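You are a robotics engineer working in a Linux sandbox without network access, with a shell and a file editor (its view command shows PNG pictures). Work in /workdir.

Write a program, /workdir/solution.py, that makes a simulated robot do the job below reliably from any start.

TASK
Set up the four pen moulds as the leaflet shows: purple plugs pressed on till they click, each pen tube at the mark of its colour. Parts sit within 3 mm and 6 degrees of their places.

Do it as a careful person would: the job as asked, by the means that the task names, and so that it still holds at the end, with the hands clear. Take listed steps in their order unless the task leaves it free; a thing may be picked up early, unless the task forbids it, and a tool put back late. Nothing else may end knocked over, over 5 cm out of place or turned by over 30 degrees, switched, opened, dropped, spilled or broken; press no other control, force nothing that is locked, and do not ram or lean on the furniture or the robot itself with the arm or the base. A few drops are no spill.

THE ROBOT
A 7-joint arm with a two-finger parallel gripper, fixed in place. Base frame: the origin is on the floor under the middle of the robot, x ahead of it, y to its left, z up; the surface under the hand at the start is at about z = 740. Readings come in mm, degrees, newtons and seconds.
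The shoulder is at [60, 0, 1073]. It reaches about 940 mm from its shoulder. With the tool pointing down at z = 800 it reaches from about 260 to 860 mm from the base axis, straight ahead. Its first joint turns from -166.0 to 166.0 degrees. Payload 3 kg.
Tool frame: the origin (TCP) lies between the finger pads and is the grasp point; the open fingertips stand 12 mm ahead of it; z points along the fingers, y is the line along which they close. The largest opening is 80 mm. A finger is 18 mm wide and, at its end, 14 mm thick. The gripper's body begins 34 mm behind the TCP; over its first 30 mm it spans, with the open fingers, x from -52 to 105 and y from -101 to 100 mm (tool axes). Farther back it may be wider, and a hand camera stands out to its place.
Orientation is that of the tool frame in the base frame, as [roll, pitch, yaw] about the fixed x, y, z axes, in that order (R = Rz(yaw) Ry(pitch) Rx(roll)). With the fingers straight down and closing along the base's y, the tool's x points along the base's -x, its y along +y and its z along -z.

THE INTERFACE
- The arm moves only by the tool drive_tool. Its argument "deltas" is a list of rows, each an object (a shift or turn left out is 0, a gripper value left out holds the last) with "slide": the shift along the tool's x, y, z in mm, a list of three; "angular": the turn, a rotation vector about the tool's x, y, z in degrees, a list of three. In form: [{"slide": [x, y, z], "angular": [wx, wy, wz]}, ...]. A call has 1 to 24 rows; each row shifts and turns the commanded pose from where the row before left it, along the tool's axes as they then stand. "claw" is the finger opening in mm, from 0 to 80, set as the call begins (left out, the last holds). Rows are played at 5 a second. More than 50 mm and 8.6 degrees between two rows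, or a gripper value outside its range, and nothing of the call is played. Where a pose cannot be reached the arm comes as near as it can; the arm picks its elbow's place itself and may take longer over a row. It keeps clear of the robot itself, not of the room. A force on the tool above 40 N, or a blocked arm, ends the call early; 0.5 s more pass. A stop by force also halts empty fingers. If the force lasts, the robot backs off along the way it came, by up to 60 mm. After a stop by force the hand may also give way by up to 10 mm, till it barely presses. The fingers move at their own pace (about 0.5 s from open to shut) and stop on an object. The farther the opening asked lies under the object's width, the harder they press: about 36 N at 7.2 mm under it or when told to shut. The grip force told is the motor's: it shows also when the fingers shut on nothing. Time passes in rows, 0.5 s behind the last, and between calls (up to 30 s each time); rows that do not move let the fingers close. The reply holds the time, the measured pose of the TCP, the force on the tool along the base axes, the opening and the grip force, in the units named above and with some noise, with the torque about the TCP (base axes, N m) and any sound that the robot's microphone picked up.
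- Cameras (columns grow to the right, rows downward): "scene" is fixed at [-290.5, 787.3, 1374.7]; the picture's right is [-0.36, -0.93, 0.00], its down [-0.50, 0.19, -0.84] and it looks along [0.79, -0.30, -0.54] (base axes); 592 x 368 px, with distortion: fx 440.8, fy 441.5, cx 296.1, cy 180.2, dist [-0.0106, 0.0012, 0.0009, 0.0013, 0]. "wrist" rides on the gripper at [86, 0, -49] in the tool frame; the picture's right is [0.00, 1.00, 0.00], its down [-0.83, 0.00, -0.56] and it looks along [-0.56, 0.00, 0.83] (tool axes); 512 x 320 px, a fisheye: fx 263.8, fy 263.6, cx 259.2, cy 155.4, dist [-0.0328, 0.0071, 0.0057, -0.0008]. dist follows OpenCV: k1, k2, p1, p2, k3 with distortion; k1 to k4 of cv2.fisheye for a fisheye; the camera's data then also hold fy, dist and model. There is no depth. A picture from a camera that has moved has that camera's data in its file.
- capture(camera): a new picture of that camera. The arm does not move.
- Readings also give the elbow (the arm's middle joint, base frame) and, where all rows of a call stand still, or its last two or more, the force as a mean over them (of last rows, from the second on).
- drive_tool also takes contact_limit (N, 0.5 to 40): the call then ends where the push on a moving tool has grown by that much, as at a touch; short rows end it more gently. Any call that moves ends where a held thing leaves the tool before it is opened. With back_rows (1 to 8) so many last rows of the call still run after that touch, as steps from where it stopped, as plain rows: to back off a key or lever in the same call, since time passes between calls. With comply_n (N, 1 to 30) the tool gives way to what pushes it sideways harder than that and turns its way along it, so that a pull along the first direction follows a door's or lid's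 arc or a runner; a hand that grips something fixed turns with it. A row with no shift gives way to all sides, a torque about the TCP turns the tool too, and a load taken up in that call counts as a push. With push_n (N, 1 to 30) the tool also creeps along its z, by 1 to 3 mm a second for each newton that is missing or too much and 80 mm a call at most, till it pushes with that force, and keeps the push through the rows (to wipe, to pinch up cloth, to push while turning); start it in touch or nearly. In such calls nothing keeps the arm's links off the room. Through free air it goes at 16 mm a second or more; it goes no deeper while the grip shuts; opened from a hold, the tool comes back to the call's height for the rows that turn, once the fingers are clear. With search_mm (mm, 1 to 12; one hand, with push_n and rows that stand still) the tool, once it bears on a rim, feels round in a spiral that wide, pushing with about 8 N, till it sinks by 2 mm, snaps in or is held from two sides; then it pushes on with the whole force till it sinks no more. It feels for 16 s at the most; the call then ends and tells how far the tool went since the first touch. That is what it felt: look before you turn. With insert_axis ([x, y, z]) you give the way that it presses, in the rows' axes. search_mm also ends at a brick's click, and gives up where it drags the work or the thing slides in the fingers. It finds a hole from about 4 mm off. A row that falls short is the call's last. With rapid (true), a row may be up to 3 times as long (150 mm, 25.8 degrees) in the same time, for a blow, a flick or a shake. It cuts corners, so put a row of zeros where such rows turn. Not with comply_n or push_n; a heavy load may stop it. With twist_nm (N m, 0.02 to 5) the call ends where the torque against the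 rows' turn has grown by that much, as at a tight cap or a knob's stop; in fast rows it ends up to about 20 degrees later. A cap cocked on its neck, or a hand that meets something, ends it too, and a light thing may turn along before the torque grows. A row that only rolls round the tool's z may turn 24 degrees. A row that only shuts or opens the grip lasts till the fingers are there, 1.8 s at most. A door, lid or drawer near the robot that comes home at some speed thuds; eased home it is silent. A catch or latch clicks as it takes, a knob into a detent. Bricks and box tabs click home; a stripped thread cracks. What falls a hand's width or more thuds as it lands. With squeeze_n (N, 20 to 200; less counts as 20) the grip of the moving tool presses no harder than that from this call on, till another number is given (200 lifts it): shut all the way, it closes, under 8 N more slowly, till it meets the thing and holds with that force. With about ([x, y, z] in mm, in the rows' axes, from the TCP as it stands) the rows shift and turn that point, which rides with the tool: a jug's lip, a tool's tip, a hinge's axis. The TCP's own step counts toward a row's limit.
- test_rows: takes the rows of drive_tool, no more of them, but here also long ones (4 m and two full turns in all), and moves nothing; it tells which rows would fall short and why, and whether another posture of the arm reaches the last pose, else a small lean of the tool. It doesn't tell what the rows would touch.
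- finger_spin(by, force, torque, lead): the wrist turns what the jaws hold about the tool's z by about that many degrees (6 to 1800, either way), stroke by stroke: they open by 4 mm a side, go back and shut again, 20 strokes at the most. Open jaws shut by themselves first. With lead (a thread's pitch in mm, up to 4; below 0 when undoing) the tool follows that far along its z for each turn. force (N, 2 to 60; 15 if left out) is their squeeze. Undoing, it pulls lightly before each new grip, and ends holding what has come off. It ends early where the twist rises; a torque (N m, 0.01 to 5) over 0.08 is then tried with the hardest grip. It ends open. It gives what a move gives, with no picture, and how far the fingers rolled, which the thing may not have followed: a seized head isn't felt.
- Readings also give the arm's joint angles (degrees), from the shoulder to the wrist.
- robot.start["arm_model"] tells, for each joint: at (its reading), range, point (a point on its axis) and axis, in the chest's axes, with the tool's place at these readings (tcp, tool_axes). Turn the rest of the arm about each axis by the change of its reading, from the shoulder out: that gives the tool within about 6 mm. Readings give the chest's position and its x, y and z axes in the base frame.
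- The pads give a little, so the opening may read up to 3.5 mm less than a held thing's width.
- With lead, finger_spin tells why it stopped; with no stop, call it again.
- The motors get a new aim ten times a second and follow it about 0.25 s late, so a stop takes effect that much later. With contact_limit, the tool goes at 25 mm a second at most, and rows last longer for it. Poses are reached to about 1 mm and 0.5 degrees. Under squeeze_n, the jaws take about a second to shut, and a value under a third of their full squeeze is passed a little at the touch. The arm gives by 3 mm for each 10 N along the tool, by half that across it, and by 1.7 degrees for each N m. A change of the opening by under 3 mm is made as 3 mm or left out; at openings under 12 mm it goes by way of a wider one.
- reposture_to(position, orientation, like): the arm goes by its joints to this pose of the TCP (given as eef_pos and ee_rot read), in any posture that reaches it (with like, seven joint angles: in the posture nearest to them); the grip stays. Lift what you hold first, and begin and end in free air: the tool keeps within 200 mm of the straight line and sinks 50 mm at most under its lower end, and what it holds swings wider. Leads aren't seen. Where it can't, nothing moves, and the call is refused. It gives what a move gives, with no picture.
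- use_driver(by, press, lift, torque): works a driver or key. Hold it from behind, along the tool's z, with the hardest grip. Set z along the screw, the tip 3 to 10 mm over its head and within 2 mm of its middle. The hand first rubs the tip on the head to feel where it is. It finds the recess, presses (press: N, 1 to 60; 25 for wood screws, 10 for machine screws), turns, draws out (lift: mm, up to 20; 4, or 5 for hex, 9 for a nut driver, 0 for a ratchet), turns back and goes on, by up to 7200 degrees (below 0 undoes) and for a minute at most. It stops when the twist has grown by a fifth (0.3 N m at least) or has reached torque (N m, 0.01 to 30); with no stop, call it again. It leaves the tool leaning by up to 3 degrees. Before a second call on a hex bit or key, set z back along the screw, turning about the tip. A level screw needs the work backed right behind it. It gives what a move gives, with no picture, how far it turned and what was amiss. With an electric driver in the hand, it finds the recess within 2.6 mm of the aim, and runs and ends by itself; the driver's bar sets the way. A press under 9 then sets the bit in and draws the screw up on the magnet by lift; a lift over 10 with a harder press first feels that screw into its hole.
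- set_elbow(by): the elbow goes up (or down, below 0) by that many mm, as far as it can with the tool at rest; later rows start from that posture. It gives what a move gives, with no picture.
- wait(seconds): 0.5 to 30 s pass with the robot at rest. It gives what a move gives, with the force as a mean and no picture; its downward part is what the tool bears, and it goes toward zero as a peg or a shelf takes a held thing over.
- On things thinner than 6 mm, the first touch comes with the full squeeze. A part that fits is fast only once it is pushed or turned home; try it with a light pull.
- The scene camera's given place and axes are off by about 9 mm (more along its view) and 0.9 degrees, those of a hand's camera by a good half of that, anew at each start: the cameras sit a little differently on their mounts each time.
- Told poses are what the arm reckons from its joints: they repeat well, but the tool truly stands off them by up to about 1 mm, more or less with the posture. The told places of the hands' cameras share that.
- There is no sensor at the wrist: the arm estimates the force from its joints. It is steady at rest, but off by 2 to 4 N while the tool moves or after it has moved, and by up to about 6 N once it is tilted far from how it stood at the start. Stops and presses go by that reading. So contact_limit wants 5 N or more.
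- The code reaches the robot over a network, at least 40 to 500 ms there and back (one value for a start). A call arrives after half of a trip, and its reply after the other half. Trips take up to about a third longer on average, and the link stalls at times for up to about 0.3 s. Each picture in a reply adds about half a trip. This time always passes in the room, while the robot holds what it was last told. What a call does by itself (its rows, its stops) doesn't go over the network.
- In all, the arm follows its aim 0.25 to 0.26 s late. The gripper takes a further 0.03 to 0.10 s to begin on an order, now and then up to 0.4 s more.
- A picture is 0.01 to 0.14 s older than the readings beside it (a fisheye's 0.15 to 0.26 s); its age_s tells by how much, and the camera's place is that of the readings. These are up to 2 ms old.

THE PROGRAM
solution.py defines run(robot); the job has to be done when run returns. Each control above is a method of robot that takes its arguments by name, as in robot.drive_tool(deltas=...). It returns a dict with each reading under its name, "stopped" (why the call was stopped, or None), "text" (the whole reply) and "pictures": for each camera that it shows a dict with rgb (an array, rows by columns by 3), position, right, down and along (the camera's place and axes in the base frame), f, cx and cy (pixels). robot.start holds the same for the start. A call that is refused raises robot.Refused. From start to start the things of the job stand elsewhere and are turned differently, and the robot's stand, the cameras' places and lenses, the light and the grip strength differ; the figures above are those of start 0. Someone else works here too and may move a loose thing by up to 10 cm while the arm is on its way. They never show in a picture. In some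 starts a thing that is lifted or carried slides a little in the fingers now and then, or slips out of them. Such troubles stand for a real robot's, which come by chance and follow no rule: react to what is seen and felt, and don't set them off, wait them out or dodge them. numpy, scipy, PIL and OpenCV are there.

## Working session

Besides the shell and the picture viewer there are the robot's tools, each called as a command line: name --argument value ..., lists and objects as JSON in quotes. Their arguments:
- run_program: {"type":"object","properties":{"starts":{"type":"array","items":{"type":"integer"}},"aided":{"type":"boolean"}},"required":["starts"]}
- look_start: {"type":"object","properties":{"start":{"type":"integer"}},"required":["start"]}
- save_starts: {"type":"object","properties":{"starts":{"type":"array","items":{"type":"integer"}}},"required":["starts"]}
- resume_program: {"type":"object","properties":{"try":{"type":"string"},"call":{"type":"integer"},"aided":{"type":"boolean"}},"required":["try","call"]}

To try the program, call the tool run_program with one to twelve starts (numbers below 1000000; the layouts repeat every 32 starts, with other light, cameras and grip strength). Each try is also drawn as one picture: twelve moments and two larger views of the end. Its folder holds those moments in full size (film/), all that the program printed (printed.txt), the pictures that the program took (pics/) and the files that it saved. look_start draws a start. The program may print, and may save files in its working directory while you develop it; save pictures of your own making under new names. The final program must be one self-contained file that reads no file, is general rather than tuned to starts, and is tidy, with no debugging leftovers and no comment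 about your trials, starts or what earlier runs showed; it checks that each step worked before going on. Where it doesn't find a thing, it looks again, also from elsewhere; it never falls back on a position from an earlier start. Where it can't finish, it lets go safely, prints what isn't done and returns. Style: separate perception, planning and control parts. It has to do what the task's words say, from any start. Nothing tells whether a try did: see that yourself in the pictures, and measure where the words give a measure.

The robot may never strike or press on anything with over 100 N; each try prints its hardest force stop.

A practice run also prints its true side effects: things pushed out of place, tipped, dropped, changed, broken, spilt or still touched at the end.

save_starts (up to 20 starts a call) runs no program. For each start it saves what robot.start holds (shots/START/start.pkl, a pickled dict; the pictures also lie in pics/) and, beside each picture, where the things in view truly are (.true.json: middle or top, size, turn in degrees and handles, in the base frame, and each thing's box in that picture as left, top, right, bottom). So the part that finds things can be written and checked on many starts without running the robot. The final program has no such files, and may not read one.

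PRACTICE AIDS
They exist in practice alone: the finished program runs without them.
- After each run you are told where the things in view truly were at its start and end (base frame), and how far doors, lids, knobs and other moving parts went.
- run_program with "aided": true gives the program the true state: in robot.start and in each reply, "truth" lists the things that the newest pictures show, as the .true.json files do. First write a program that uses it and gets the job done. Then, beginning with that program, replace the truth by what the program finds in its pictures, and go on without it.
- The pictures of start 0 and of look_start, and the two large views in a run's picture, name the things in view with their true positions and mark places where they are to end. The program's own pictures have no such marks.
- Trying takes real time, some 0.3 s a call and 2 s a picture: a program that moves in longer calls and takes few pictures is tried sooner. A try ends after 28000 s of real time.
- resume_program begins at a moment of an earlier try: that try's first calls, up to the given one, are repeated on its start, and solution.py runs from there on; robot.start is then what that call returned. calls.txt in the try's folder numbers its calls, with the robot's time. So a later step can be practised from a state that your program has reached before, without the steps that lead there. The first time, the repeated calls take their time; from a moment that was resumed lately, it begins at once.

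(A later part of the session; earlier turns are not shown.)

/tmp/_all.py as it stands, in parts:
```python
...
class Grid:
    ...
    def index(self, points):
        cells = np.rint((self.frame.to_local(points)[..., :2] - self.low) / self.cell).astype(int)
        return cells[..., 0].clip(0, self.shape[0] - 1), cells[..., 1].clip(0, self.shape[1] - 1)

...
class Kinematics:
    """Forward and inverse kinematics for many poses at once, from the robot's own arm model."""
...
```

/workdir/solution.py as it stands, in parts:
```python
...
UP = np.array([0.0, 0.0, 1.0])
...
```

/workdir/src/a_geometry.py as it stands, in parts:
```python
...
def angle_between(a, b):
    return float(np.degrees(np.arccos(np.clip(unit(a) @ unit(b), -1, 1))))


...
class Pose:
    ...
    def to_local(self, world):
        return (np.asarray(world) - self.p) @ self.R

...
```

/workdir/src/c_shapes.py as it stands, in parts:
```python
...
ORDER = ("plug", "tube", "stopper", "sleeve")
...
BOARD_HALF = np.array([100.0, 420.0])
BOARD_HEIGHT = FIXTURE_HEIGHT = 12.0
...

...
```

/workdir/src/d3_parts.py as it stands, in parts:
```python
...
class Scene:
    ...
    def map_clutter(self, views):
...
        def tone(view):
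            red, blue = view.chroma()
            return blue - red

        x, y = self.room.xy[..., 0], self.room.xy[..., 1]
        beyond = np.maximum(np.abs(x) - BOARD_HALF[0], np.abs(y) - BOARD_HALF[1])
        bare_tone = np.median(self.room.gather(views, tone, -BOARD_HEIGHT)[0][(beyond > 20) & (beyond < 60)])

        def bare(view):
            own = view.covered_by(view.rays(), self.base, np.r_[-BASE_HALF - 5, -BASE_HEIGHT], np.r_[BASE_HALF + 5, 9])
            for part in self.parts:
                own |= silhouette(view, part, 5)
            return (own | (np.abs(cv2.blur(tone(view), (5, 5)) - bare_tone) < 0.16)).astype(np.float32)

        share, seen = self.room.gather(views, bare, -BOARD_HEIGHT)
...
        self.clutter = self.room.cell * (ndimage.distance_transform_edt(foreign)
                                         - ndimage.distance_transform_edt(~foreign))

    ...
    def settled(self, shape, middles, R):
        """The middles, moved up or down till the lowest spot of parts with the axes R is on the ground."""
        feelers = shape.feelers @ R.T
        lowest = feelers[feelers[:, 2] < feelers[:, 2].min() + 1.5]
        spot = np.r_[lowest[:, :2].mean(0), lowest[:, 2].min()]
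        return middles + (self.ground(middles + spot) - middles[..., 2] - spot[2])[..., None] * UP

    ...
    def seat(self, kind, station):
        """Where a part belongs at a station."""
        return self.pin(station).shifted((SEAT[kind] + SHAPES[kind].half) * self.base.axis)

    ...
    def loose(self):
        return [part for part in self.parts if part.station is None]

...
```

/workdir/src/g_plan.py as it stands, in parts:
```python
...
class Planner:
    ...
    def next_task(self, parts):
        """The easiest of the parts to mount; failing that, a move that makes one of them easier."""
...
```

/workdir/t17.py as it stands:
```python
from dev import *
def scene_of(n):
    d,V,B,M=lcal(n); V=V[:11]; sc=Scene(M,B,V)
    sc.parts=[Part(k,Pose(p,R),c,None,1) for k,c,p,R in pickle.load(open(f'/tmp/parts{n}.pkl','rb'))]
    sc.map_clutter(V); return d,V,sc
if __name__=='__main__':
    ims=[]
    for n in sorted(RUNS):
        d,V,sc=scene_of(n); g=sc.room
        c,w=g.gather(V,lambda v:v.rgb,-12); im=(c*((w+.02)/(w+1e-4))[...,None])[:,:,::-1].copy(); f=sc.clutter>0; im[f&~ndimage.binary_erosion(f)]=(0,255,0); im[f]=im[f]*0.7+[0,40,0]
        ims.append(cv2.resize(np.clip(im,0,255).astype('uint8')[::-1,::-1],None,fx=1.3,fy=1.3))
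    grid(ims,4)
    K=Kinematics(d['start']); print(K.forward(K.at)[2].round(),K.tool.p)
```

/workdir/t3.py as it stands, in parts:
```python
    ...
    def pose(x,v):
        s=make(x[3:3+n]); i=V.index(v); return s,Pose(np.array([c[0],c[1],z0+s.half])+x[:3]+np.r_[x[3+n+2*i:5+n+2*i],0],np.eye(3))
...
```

View /workdir/v/a.png

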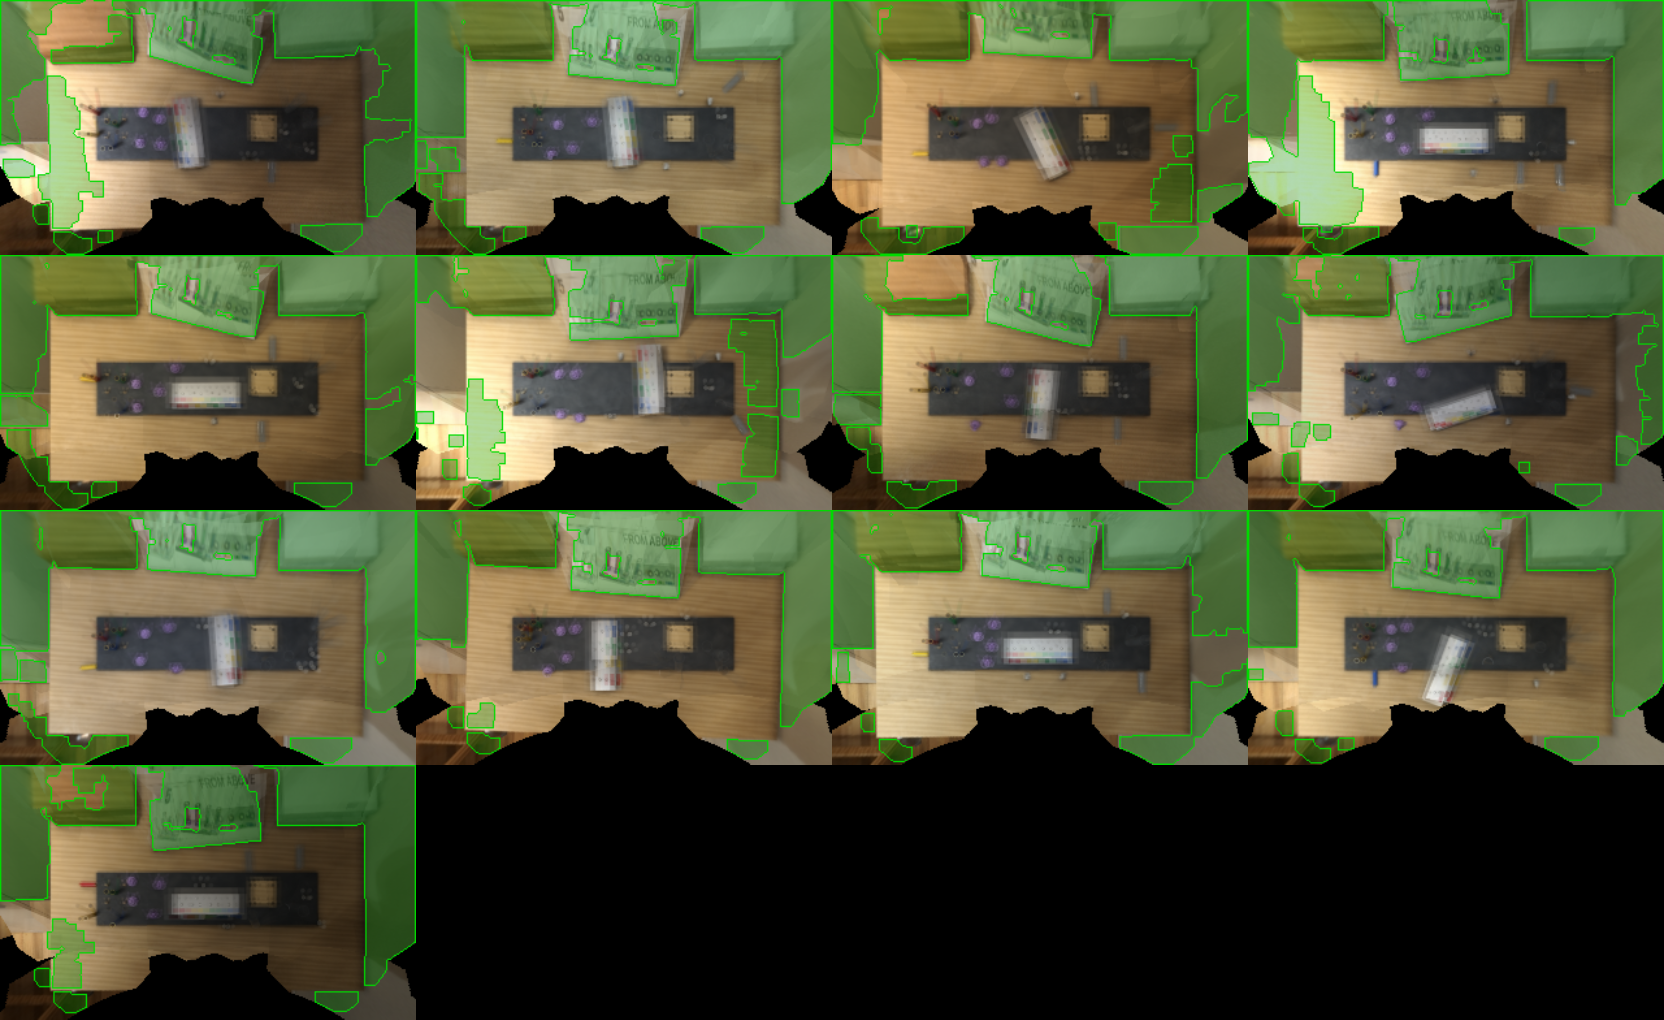

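```bash
cd /workdir && python3 - <<'EOF'
s=open('src/d3_parts.py').read()
a=s.index('        foreign = np.where(seen > 0.03'); b=s.index("        self.clutter = self.room.cell *")
s=s[:a]+'''        foreign = ((seen < 0.03) | (share[..., 0] * (seen + 0.02) < 0.25 * seen)) & (x > BOARD_HALF[0] + 40)
        foreign = ndimage.binary_opening(np.pad(foreign, 9, "edge"), np.ones((9, 9)))[9:-9, 9:-9]
        foreign = np.maximum.accumulate(foreign, axis=0) | (np.abs(y) > BOARD_HALF[1] + ELBOW_ROOM)
'''+s[b:]
s=s.replace('''"""Whatever stands round the board and is no part: how deep in it each cell of the room lies."""''','''"""How deep each cell of the room lies in what stands behind the board, or too far past its ends."""''')
open('src/d3_parts.py','w').write(s)
s=open('src/c_shapes.py').read()
s=s.replace("WORK_AREA =","ELBOW_ROOM = 175.0      # how far past the board's ends the arm may go\nWORK_AREA =")
open('src/c_shapes.py','w').write(s)
EOF
cat > t18.py <<'EOF'
from t17 import *
def dry(sc,P,log):
    for it in range(40):
        kinds=[k for k in ORDER if any(p.kind==k for p in sc.loose())]
        if not kinds: return True
        t=time.time(); T=P.next_task([p for p in sc.loose() if p.kind==kinds[0]])
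        if T is None: log.append('  STUCK '+kinds[0]+str([(sc.board.to_local(p.pose.p).round(),p.pose.axis) for p in sc.loose() if p.kind==kinds[0]])); return False
        lean=lambda r:angle_between(r.pose.axis,-UP)
        if T.cost>0.6 or T.station is None: log.append('  %s tilt %d at %s r%d -> %s slant %d lean %d/%d cost %.1f+%.1f+%.1f open %d %.1fs'%(T.part.kind,T.part.tilt,sc.board.to_local(T.part.pose.p)[:2].round(),np.hypot(*T.part.pose.p[:2]),T.station,T.grip.slant,lean(T.pick),lean(T.place),T.grip.cost,T.pick.cost,T.place.cost,T.pick.opening,time.time()-t))
        if T.station is None:
            p=T.place.pose@T.grip.held; T.part.moves+=1
            T.part.pose=p if T.part.kind!='plug' else Pose(sc.settled(T.part.shape,p.p,np.eye(3)),np.eye(3))
        else: T.part.station=T.station; T.part.pose=sc.seat(T.part.kind,T.station)
for n in map(int,sys.argv[1:]):
    d,V,sc=scene_of(n); P=Planner(sc,Kinematics(d['start'])); log=[]; t=time.time()
    ok=dry(sc,P,log); print(n,ok,'%.0fs'%(time.time()-t)); print('\n'.join(log),flush=True)
EOF
python3 t18.py 1 2 7 8 10 13 > /tmp/a.txt 2>&1 & python3 t18.py 16 19 20 25 27 30 31; wait; cat /tmp/a.txt
```

```text
16 True 10s
  plug tilt 119 at [-142.  246.] r507 -> None slant -75 lean 46/27 cost 0.1+0.5+1.6 open 44 0.6s
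  sleeve tilt 89 at [-151. -297.] r567 -> 2 slant -52 lean 37/52 cost 0.0+0.3+0.7 open 39 0.8s
  sleeve tilt 89 at [ 150. -319.] r838 -> 3 slant 75 lean 15/75 cost 0.0+0.1+1.1 open 39 0.7s
19 True 12s
  plug tilt 119 at [-141.  215.] r524 -> None slant 97 lean 22/49 cost 0.1+0.2+1.9 open 44 0.6s
  stopper tilt 0 at [  92. -234.] r836 -> 1 slant 15 lean 15/14 cost 0.2+0.6+0.0 open 25 1.3s
  stopper tilt 90 at [-124. -205.] r633 -> 2 slant -67 lean 23/67 cost 0.2+0.1+0.9 open 25 0.5s
  sleeve tilt 89 at [ -13. -476.] r888 -> None slant 105 lean 19/15 cost 0.0+0.2+0.1 open 39 1.8s
  stopper tilt 90 at [ -30. -441.] r851 -> 3 slant 90 lean 12/89 cost 0.3+0.1+1.5 open 25 0.5s
  sleeve tilt 89 at [-155.  360.] r553 -> 3 slant -52 lean 39/52 cost 0.0+0.4+0.6 open 39 0.7s
20 True 8s
  tube tilt 89 at [-89. 452.] r732 -> 1 slant -59 lean 30/59 cost 0.0+0.2+0.9 open 25 0.7s
  stopper tilt 0 at [ -42. -395.] r796 -> 3 slant -30 lean 30/30 cost 0.1+0.4+0.2 open 25 0.6s
25 True 7s

27 False 16s
  tube tilt 89 at [-38. 450.] r665 -> None slant -89 lean 0/0 cost 0.0+0.0+0.0 open 25 1.6s
  tube tilt 90 at [-155.  360.] r525 -> 1 slant -52 lean 37/52 cost 0.0+0.3+1.0 open 25 1.0s
  stopper tilt 90 at [-122.  -92.] r615 -> 1 slant -67 lean 23/67 cost 0.2+0.2+1.0 open 25 1.2s
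  stopper tilt 90 at [-123.   46.] r559 -> 2 slant 75 lean 15/75 cost 0.2+0.1+1.3 open 25 0.8s
  sleeve tilt 0 at [   6. -338.] r861 -> None slant -15 lean 15/15 cost 0.0+0.1+0.1 open 39 2.1s
  sleeve tilt 89 at [-146. -388.] r787 -> 2 slant -45 lean 45/45 cost 0.0+0.4+0.6 open 39 0.7s
  STUCK sleeve[(array([ 156., -257.,   -1.]), array([0.72, 0.69, 0.02]))]
30 True 7s
  tube tilt 89 at [-133.  308.] r548 -> 3 slant 67 lean 22/64 cost 0.0+0.2+0.8 open 25 0.6s
  stopper tilt 90 at [-150. -309.] r678 -> 3 slant -75 lean 15/73 cost 0.3+0.2+1.2 open 25 0.4s
31 True 9s
  tube tilt 89 at [ 55. 450.] r803 -> 0 slant 75 lean 15/75 cost 0.0+0.2+1.1 open 25 0.6s
  sleeve tilt 89 at [ 154. -350.] r833 -> 2 slant -52 lean 37/52 cost 0.0+0.3+1.4 open 39 1.7s
  sleeve tilt 89 at [ 141. -158.] r762 -> 3 slant 82 lean 7/82 cost 0.0+0.0+1.3 open 39 0.7s
1 True 9s
  stopper tilt 0 at [   4. -289.] r744 -> 3 slant 45 lean 45/44 cost 0.1+0.6+0.4 open 25 0.5s
  sleeve tilt 89 at [-145. -246.] r599 -> 3 slant -59 lean 30/60 cost 0.0+0.2+0.7 open 39 0.8s
2 False 12s
  tube tilt 89 at [-26. 450.] r668 -> 1 slant 82 lean 7/82 cost 0.0+0.0+1.3 open 25 0.8s
  stopper tilt 90 at [ 125. -330.] r775 -> 1 slant -75 lean 15/74 cost 0.2+0.1+1.1 open 25 2.4s
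  stopper tilt 90 at [-124. -164.] r478 -> 2 slant -75 lean 15/74 cost 0.2+0.2+1.1 open 25 1.6s
  STUCK stopper[(array([ 152., -219.,    4.]), array([ 0.14, -0.06, -0.99]))]
7 True 11s
  plug tilt 32 at [-113.  145.] r516 -> None slant 29 lean 12/22 cost 0.1+0.6+0.2 open 44 1.5s
  plug tilt 34 at [-114.  211.] r538 -> None slant 29 lean 13/22 cost 0.1+1.0+0.2 open 40 1.4s
  tube tilt 89 at [-75. 452.] r701 -> 1 slant -52 lean 37/52 cost 0.0+0.5+0.6 open 25 0.6s
  sleeve tilt 89 at [ 142. -209.] r774 -> 2 slant 75 lean 15/74 cost 0.0+0.1+1.1 open 39 0.8s
  sleeve tilt 89 at [  22. -479.] r785 -> 3 slant -59 lean 30/59 cost 0.0+0.2+0.7 open 39 0.7s
8 True 12s
  tube tilt 89 at [-133.  303.] r665 -> 3 slant -45 lean 45/45 cost 0.0+0.4+0.4 open 25 0.6s
  stopper tilt 90 at [ -30. -441.] r708 -> 2 slant 75 lean 15/74 cost 0.2+0.1+1.6 open 25 1.8s
  stopper tilt 90 at [-151.  -69.] r506 -> 3 slant -75 lean 15/75 cost 0.2+0.1+1.2 open 25 0.5s
  sleeve tilt 89 at [-156. -394.] r576 -> 1 slant -52 lean 37/52 cost 0.0+0.3+1.2 open 39 2.2s
  sleeve tilt 89 at [ 153. -365.] r848 -> 2 slant -52 lean 37/52 cost 0.0+0.3+0.7 open 39 2.0s
  sleeve tilt 89 at [-149. -248.] r525 -> 3 slant -52 lean 37/52 cost 0.0+0.3+0.6 open 39 0.7s
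10 False 17s
  tube tilt 89 at [ 37. 448.] r803 -> None slant -89 lean 0/0 cost 0.0+0.0+0.0 open 25 1.6s
  tube tilt 90 at [-155.  240.] r559 -> 1 slant -52 lean 37/52 cost 0.0+0.3+1.5 open 25 1.1s
  stopper tilt 90 at [-122.  -27.] r607 -> 2 slant -67 lean 23/67 cost 0.2+0.2+1.0 open 25 0.8s
  sleeve tilt 0 at [ -32. -296.] r803 -> None slant 0 lean 0/0 cost 0.0+0.0+0.0 open 39 1.8s
  sleeve tilt 89 at [-162. -207.] r645 -> 2 slant -52 lean 37/52 cost 0.0+0.3+1.0 open 39 1.1s
  STUCK sleeve[(array([ 151., -249.,   -3.]), array([0.7 , 0.71, 0.02]))]
13 True 12s
  stopper tilt 90 at [122.  10.] r778 -> None slant -89 lean 12/0 cost 0.5+0.1+0.0 open 25 1.6s
  stopper tilt 90 at [-155.  240.] r558 -> 2 slant -67 lean 22/67 cost 0.2+0.2+0.9 open 25 0.4s
  sleeve tilt 0 at [  93. -278.] r795 -> None slant 0 lean 0/0 cost 0.0+0.0+0.0 open 39 1.8s
  stopper tilt 90 at [ 121. -362.] r854 -> None slant 112 lean 21/22 cost 0.4+0.5+0.1 open 25 0.9s
  stopper tilt 90 at [-155.   80.] r508 -> 3 slant -75 lean 15/74 cost 0.2+0.1+1.1 open 25 0.4s
  sleeve tilt 82 at [-137. -441.] r676 -> 3 slant -45 lean 37/44 cost 0.0+0.3+0.4 open 39 1.0s
```

```bash
cd /workdir && wc -l src/*.py && cat src/a_geometry.py src/b_view.py
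```

```text
   90 src/a_geometry.py
  179 src/b_view.py
  109 src/c_shapes.py
   37 src/d1_fit.py
  141 src/d2_ground.py
  364 src/d3_parts.py
   66 src/e_kin.py
   85 src/f_room.py
  328 src/g_plan.py
   67 src/h_arm.py
 1466 total
"""Assemble four pen moulds: plugs, tubes, stoppers and sleeves, in the leaflet's order.

Lengths are in mm, in the robot's base frame. The file has five parts: geometry, perception, planning,
control and the job itself.
"""
import functools
import itertools
from dataclasses import dataclass, field

import cv2
import numpy as np
from scipy import ndimage, optimize
from scipy.spatial.transform import Rotation

# ======================================================================================================
# Geometry
# ======================================================================================================

UP = np.array([0.0, 0.0, 1.0])


def unit(v):
    v = np.asarray(v, float)
    return v / (np.linalg.norm(v, axis=-1, keepdims=True) + 1e-12)


def turn(rotvec_deg):
    return Rotation.from_rotvec(np.radians(rotvec_deg)).as_matrix()


def rotvec_of(matrix):
    return np.degrees(Rotation.from_matrix(matrix).as_rotvec())


def angle_between(a, b):
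    return float(np.degrees(np.arccos(np.clip(unit(a) @ unit(b), -1, 1))))


def frame_along(axis):
    """A rotation whose z is `axis`: the shortest turn from upright."""
    x, y, z = unit(axis)
    if z < -0.9999:
        return np.diag([1.0, -1.0, -1.0])
    k = 1 / (1 + z)
    return np.array([[1 - k * x * x, -k * x * y, x], [-k * x * y, 1 - k * y * y, y], [-x, -y, z]])


def hand_axes(heading, lean=0.0):
    """Tool axes with the fingers down, the camera looking toward `heading`, the fingers leaning that way."""
    return turn([0, 0, heading]) @ turn([0, -lean, 0]) @ np.diag([-1.0, 1.0, -1.0])


@dataclass
class Pose:
    p: np.ndarray
    R: np.ndarray

    def to_world(self, local):
        return np.asarray(local) @ self.R.T + self.p

    def to_local(self, world):
        return (np.asarray(world) - self.p) @ self.R

    def shifted(self, delta):
        return Pose(self.p + delta, self.R)

    def nudged(self, x):
        """Shifted by x[:3] and turned by x[3:6] (degrees), both in its own axes."""
        return Pose(self.p + self.R @ x[:3], self.R @ turn(x[3:6]))

    def toward(self, other, share):
        return Pose(self.p + share * (other.p - self.p), self.R @ turn(share * rotvec_of(self.R.T @ other.R)))

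    def inverse(self):
        return Pose(-self.p @ self.R, self.R.T)

    def __matmul__(self, other):
        return Pose(self.to_world(other.p), self.R @ other.R)

    @property
    def axis(self):
        return self.R[:, 2]

    @property
    def heading(self):
        return float(np.degrees(np.arctan2(self.R[1, 0], self.R[0, 0])))


def box_corners(low, high):
    return np.array(list(itertools.product(*zip(low, high))), float)


# ======================================================================================================
# Perception: cameras and edge fitting
# ======================================================================================================

@dataclass
class Calibration:
    """What all pictures of one camera share: the correction of its told place, and its colour cast."""
    mount: np.ndarray = field(default_factory=lambda: np.zeros(6))
    white: np.ndarray = field(default_factory=lambda: np.ones(3))


class View:
    """One picture with its camera."""

    def __init__(self, picture, calibration, tool=None, gap=None):
        axes = np.array([picture["right"], picture["down"], picture["along"]], float).T
        self.told = Pose(np.array(picture["position"], float), Rotation.from_matrix(axes).as_matrix())
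        self.calibration, self.tool, self.gap = calibration, tool, gap
        self.focal = np.array([picture["f"], picture.get("fy", picture["f"])], float)
        self.middle = np.array([picture["cx"], picture["cy"]], float)
        self.dist = list(picture.get("dist", [])) + [0.0] * 5
        self.fisheye = picture.get("model") == "fisheye"
        self.rgb = cv2.GaussianBlur(np.asarray(picture["rgb"], np.float32), (0, 0), 0.6)
        self.recalibrate()

    def recalibrate(self):
        self.camera = self.told.nudged(self.calibration.mount)
        self.clear = self._clear_pixels(self.gap)
        self.cache = {}

    def chroma(self):
        """The logarithms of red over green and of blue over green."""
        logs = np.log(self.rgb / self.calibration.white + 4).astype(np.float32)
        return logs[..., 0] - logs[..., 1], logs[..., 2] - logs[..., 1]

    def trust(self, points):
        """The weight of this picture's evidence about points: full from near by, fading with distance."""
        if not self.fisheye:
            return np.ones(np.shape(points)[:-1])
        return 1 / (1 + (((points - self.camera.p) ** 2).sum(-1) / 340 ** 2) ** 3)

    def project(self, points, camera=None):
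        q = (camera or self.camera).to_local(points)
        d = self.dist
        if self.fisheye:
            r = np.hypot(q[..., 0], q[..., 1]) + 1e-9
            t = np.minimum(np.arctan2(r, q[..., 2]), 1.5)
            t2 = t * t
            xy = q[..., :2] * (t * (1 + t2 * (d[0] + t2 * (d[1] + t2 * (d[2] + t2 * d[3])))) / r)[..., None]
        else:
            a, b = (np.clip(q[..., i] / np.maximum(q[..., 2], 1e-3), -1.5, 1.5) for i in (0, 1))
            r2 = a * a + b * b
            k = 1 + r2 * (d[0] + r2 * (d[1] + r2 * d[4]))
            xy = np.stack([a * k + 2 * d[2] * a * b + d[3] * (r2 + 2 * a * a),
                           b * k + 2 * d[3] * a * b + d[2] * (r2 + 2 * b * b)], -1)
        return xy * self.focal + self.middle

    def sample(self, image, pixels):
        """Bilinear values of `image` at pixels of any array shape; zero outside."""
        flat = np.asarray(pixels, np.float32).reshape(-1, 2)
        count = len(flat)
        width = 1024 if count > 1024 else max(count, 1)
        padded = np.zeros((max(-(-count // width), 1) * width, 2), np.float32)
        padded[:count] = flat
        values = cv2.remap(image, padded.reshape(-1, width, 2), None, cv2.INTER_LINEAR)
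        return values.reshape((-1,) + image.shape[2:])[:count].reshape(pixels.shape[:-1] + image.shape[2:])

    def sees(self, points):
        return self.sample(self.clear, self.project(points)) > 0.99

    def rays(self):
        """The direction, in the base frame, in which each pixel of the hand's camera looks."""
        rows, cols = np.mgrid[:self.clear.shape[0], :self.clear.shape[1]]
        xy = (np.dstack([cols, rows]) - self.middle) / self.focal
        angles = np.linspace(0, 1.45, 200)
        radii = self.project(np.c_[np.sin(angles), 0 * angles, np.cos(angles)], Pose(np.zeros(3), np.eye(3)))
        t = np.interp(np.linalg.norm(xy, axis=2), (radii[:, 0] - self.middle[0]) / self.focal[0], angles)
        return np.dstack([unit(xy) * np.sin(t)[..., None], np.cos(t)]) @ self.camera.R.T

    def covered_by(self, rays, pose, low, high):
        """The pixels that show a box."""
        eye, local = pose.to_local(self.camera.p), rays @ pose.R + 1e-9
        ends = (np.array(low) - eye) / local, (np.array(high) - eye) / local
        return np.maximum(np.minimum(*ends).max(2), 0) < np.maximum(*ends).min(2)

    def scale_at(self, point):
        """Pixels per mm at a point."""
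        return self.focal[0] / np.linalg.norm(point - self.camera.p)

    def _clear_pixels(self, gap):
        """1 where the picture shows the room: not its rim, not the fingers."""
        height, width = self.rgb.shape[:2]
        clear = np.zeros((height, width), np.float32)
        clear[3:-3, 3:-3] = 1
        if self.fisheye:
            rows, cols = np.mgrid[:height, :width]
            clear[np.hypot(cols - self.middle[0], rows - self.middle[1]) > 1.03 * self.focal[0]] = 0
        if gap is not None:
            spare = 1.5 if self.calibration.mount.any() else 6.0
            for side, (inner, outer, back, front) in itertools.product((-1, 1), ((0, 14, -12, 12), (5, 27, -40, -8))):
                corners = box_corners((-10 - spare, gap / 2 + inner - spare, back),
                                      (10 + spare, gap / 2 + outer + spare, front + spare)) * (1, side, 1)
                hull = cv2.convexHull(self.project(self.tool.to_world(corners)).astype(np.int32))
                cv2.fillConvexPoly(clear, hull, 0)
        return clear


OPPONENT = np.array([[0.58, 0.58, 0.58], [1.0, -1.0, 0.0], [0.58, 0.58, -1.16]], np.float32).T


def find_edges(view, pixels, normals, reach, smooth=0):
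    """The offset along each normal to the strongest colour step nearby, and that step's contrast."""
    steps = np.arange(-reach - 2, reach + 2.01, 0.5)
    strips = view.sample(view.rgb, pixels[:, None] + steps[:, None] * normals[:, None])
    if smooth:
        strips = ndimage.uniform_filter1d(strips, smooth, axis=0, mode="nearest")
    slope = np.linalg.norm(ndimage.gaussian_filter1d(strips @ OPPONENT, 1.2, axis=1, order=1), axis=2) * 2
    peak = np.zeros_like(slope)
    crest = (slope[:, 4:-4] >= slope[:, 3:-5]) & (slope[:, 4:-4] > slope[:, 5:-3])
    peak[:, 4:-4] = slope[:, 4:-4] * crest
    best = (np.sqrt(peak) * np.exp(-0.5 * (steps / (0.8 * reach)) ** 2)).argmax(1).clip(1, len(steps) - 2)
    rows = np.arange(len(pixels))
    a, b, c = slope[rows, best - 1], slope[rows, best], slope[rows, best + 1]
    offset = steps[best] + 0.25 * np.clip((a - c) / (a - 2 * b + c - 1e-6), -2, 2)
    return offset, peak[rows, best] / (strips.mean((1, 2)) + 25)


@dataclass
class Fit:
    x: np.ndarray
    support: float
    count: int
    spread: np.ndarray


def fit_edges(contour, views, sigmas, reaches, camera_of=None, contrast=0.03, smooth=0):
    """Find the parameters that lay a model's contour on the pictures' edges.

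    contour(x, view, full) gives points, tangents and, if `full`, which of them can be seen. `sigmas` is
    the prior on x around zero, `reaches` the search distances in pixels, coarse to fine.
    """
    sigmas = np.asarray(sigmas, float)
    x, free = np.zeros(len(sigmas)), np.flatnonzero(sigmas > 0)
    camera_of = camera_of or (lambda x, view: view.camera)
    fit = Fit(x, 0.0, 0, sigmas)
    for reach in reaches:
        slopes, offsets, weights = [], [], []
        for view in views:
            points, tangents, seen = contour(x, view, True)
            camera = camera_of(x, view)
            pixels = view.project(points, camera)
            seen = seen & (view.sample(view.clear, pixels) > 0.99)
            if seen.sum() < 5:
                continue
            pixels = pixels[seen]
            along = unit(view.project(points[seen] + 0.2 * tangents[seen], camera) - pixels)
            normals = along[:, ::-1] * (1, -1)
            offset, strength = find_edges(view, pixels, normals, reach, smooth)
            moved = [x + 0.02 * np.eye(len(x))[i] for i in free]
            slopes.append(np.stack([((view.project(contour(y, view, False)[0][seen], camera_of(y, view)) - pixels)
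                                     * normals).sum(1) / 0.02 for y in moved], 1))
            offsets.append(offset)
            weights.append(strength ** 2 / (strength ** 2 + contrast ** 2))
        if not slopes:
            return fit
        slopes, offsets, weights = np.vstack(slopes), np.concatenate(offsets), np.concatenate(weights)
        step, scale = np.zeros(len(free)), max(0.35 * reach, 0.5)
        for _ in range(8):
            robust = weights / (1 + ((offsets - slopes @ step) / scale) ** 2) ** 2
            normal = slopes.T @ (slopes * robust[:, None]) + np.diag(sigmas[free] ** -2)
            step = np.linalg.solve(normal, slopes.T @ (robust * offsets) - x[free] / sigmas[free] ** 2)
        x, spread = x.copy(), np.zeros(len(x))
        x[free] += step
        spread[free] = np.sqrt(np.diag(np.linalg.inv(normal)))
        close = np.abs(offsets - slopes @ step) < 0.9
        fit = Fit(x, float((weights * close).mean()), len(offsets), spread)
    return fit
```

```bash
cd /workdir && cat src/c_shapes.py src/d1_fit.py
```

```text
# ======================================================================================================
# Perception: what the things look like
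# ======================================================================================================

class Shape:
    """A turned part. `profile` lists (radius, height) from the foot up; the origin is at half height."""

    def __init__(self, profile, bore=0.0, clear=False):
        self.radii, heights = np.array(profile, float).T
        self.length = heights[-1]
        self.heights = heights - self.length / 2
        self.half = self.length / 2
        self.radius = self.radii.max()
        self.bore, self.clear = bore, clear
        around = np.radians(np.arange(0, 360, 45) + 22.5)
        rims = list(zip(self.radii, self.heights))
        rims += [(self.radius_at(z), z) for z in np.arange(8 - self.half, self.half, 8)]
        self.feelers = np.array([(r * np.cos(a), r * np.sin(a), z) for r, z in rims for a in around - around[0]])
        self.probes = np.array([((self.radius_at(z) - 1.5) * np.cos(a), (self.radius_at(z) - 1.5) * np.sin(a), z)
                                for z in np.linspace(-0.9, 0.9, 4) * self.half for a in around])

    def radius_at(self, z):
        return np.interp(z, self.heights + np.arange(len(self.heights)) * 1e-6, self.radii, left=-1, right=-1)

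    def contour(self, pose, eye, full=True, spacing=1.6):
        """Points and tangents of the edges seen from `eye`; with `full`, also which of them show."""
        cx, cy, cz = pose.to_local(eye)
        bearing, away = np.arctan2(cy, cx), np.hypot(cx, cy) + 1e-6
        points, tangents, always = [], [], []
        rims = [(r, z, self.clear) for r, z in zip(self.radii, self.heights)]
        rims += [(self.bore, z, self.clear or z * cz > 0) for z in (-self.half, self.half) if self.bore]
        for r, z, shown in rims:
            a = bearing + np.linspace(0, 2 * np.pi, int(2 * np.pi * r / spacing), endpoint=False)
            points.append(np.stack([r * np.cos(a), r * np.sin(a), np.full_like(a, z)], 1))
            tangents.append(np.stack([-np.sin(a), np.cos(a), 0 * a], 1))
            always.append(np.full(len(a), shown))
        for i, side in itertools.product(np.flatnonzero(np.diff(self.heights) > 1), (-1, 1)):
            rise = self.heights[i + 1] - self.heights[i]
            slope = (self.radii[i + 1] - self.radii[i]) / rise
            up = np.linspace(0, rise, int(rise / spacing) + 2)[1:-1]
            a = bearing + side * np.arccos(np.clip((self.radii[i] + slope * (cz - self.heights[i])) / away, -1, 1))
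            r = self.radii[i] + slope * up
            points.append(np.stack([r * np.cos(a), r * np.sin(a), self.heights[i] + up], 1))
            tangents.append(np.tile([slope * np.cos(a), slope * np.sin(a), 1], (len(up), 1)))
            always.append(np.full(len(up), self.clear))
        points, seen = np.vstack(points), np.concatenate(always)
        if full and not self.clear:
            reach = np.geomspace(0.7, max(self.length, 2 * self.radius), 16)
            rays = points[:, None] + np.r_[-reach, reach][:, None] * unit(points - (cx, cy, cz))[:, None]
            seen |= ~self.holds(rays, -0.08).any(1)
        return pose.to_world(points), np.vstack(tangents) @ pose.R.T, seen

    def holds(self, local, margin=0.0):
        z = local[..., 2]
        radius = self.radius_at(np.clip(z, -self.half + 1e-3, self.half - 1e-3))
        return (np.abs(z) < self.half + margin) & (np.hypot(local[..., 0], local[..., 1]) < radius + margin)

    def surface(self, spacing=3.0):
        """Points all over the outside."""
        rings = [(self.radius_at(z), z) for z in np.arange(-self.half + 0.01, self.half, spacing)]
        rings += list(zip(self.radii, self.heights))
        rings += [(r, self.heights[end]) for end in (0, -1) for r in np.arange(0.1, self.radii[end], spacing)]
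        return np.array([(r * np.cos(a), r * np.sin(a), z) for r, z in rings
                         for a in np.linspace(0, 2 * np.pi, int(2 * np.pi * r / spacing) + 1, endpoint=False)])


SHAPES = {
    "plug": Shape([(17, 0), (17, 11.5), (12, 11.5), (12, 18), (10.5, 20), (5.2, 20), (5.2, 30.5), (3.6, 34)]),
    "tube": Shape([(7.5, 0), (7.5, 60)], bore=5.5),
    "stopper": Shape([(3.2, 0), (5.2, 4.3), (5.2, 11.8), (7.5, 11.8), (7.5, 25)]),
    "sleeve": Shape([(14.8, 0), (14.8, 80)], bore=12.4, clear=True),
}
PIN = Shape([(4.5, 0), (4.5, 6.5), (3.3, 8)])
STOPPER_HEAD = Shape([(7.5, 0), (7.5, 13.2)])
ORDER = ("plug", "tube", "stopper", "sleeve")
SEAT = {"plug": 0.0, "tube": 20.0, "stopper": 68.5, "sleeve": 11.4}     # of the foot, above the base's top
ENTRY = {"plug": 8.0, "tube": 14.0, "stopper": 11.8, "sleeve": 82.5}    # how far it slides down to that seat
COLOURS = ("red", "yellow", "green", "blue")

# The base, about the middle of its top face, with the red mark toward -x.
BASE_HALF = np.array([130.0, 45.0])
BASE_HEIGHT = 22.0
STATION_X = np.array([-93.0, -31.0, 31.0, 93.0])
MARK_Y, MARK_HALF, PIN_Y = -35.3, np.array([20.0, 9.0]), 8.1

# The work board, about the middle of its top face, with x across it and away from the robot.
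BOARD_HALF = np.array([100.0, 420.0])
BOARD_HEIGHT = FIXTURE_HEIGHT = 12.0
ELBOW_ROOM = 175.0      # how far past the board's ends the arm may go
WORK_AREA = ((-320, -580), (260, 620))


def rectangle_edges(middle, half, counts, sunk=0.6):
    """Points and tangents round a level rectangle, whose softened edges show a little below its face."""
    points, tangents = [], []
    for axis, side in itertools.product((0, 1), (-1, 1)):
        edge = np.full((counts[axis], 3), -sunk)
        edge[:, axis] = middle[axis] + np.linspace(-1, 1, counts[axis]) * (half[axis] - 3)
        edge[:, 1 - axis] = middle[1 - axis] + side * half[1 - axis]
        points.append(edge)
        tangents.append(np.tile(np.eye(3)[axis], (len(edge), 1)))
    return np.vstack(points), np.vstack(tangents)


BASE_EDGES = [np.vstack(lines) for lines in zip(
    rectangle_edges((0, 0), BASE_HALF - 0.6, (12, 8)),
    *(rectangle_edges((x, MARK_Y), MARK_HALF, (8, 6)) for x in STATION_X))]


# ======================================================================================================
# Perception: exact poses
# ======================================================================================================

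def fit_part(shape, pose, views, sigmas=(3, 3, 3, 5, 5), reaches=(4, 3, 2, 1.5)):
    """Refine a part's pose on the pictures' edges. `sigmas` are in its own axes: shifts, then tilts."""
    def contour(x, view, full):
        return shape.contour(pose.nudged(np.r_[x, 0]), view.camera.p, full)

    fit = fit_edges(contour, views, sigmas, reaches, contrast=0.015 if shape.clear else 0.03,
                    smooth=5 if shape.clear else 0)
    return pose.nudged(np.r_[fit.x, 0]), fit


def fit_base(base, views, sigmas=(4, 4, 2, 2, 2, 3), reaches=(6, 4, 3, 2, 2), calibrate=False):
    """Refine the base's pose on its marks and rim; with `calibrate`, the camera's mount along with it."""
    def contour(x, view, full):
        pose = base.nudged(x[:6])
        return pose.to_world(BASE_EDGES[0]), BASE_EDGES[1] @ pose.R.T, np.ones(len(BASE_EDGES[0]), bool)

    def camera_of(x, view):
        return view.told.nudged(view.calibration.mount + x[6:]) if calibrate else view.camera

    fit = fit_edges(contour, views, list(sigmas) + [5, 5, 8, 1, 1, 1] * calibrate, reaches, camera_of)
    return base.nudged(fit.x[:6]), fit


def fit_held(shape, held, views, sigmas=(1.5, 0.3, 3, 0.5, 3), reaches=(8, 5, 3, 2)):
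    """Refine where a part sits in the hand; `held` is its pose in the tool's frame."""
    def contour(x, view, full):
        return shape.contour(view.tool @ held.nudged(np.r_[x, 0]), view.camera.p, full, 1.0)

    fit = fit_edges(contour, views, sigmas, reaches, contrast=0.015 if shape.clear else 0.03,
                    smooth=5 if shape.clear else 0)
    return held.nudged(np.r_[fit.x, 0]), fit
```

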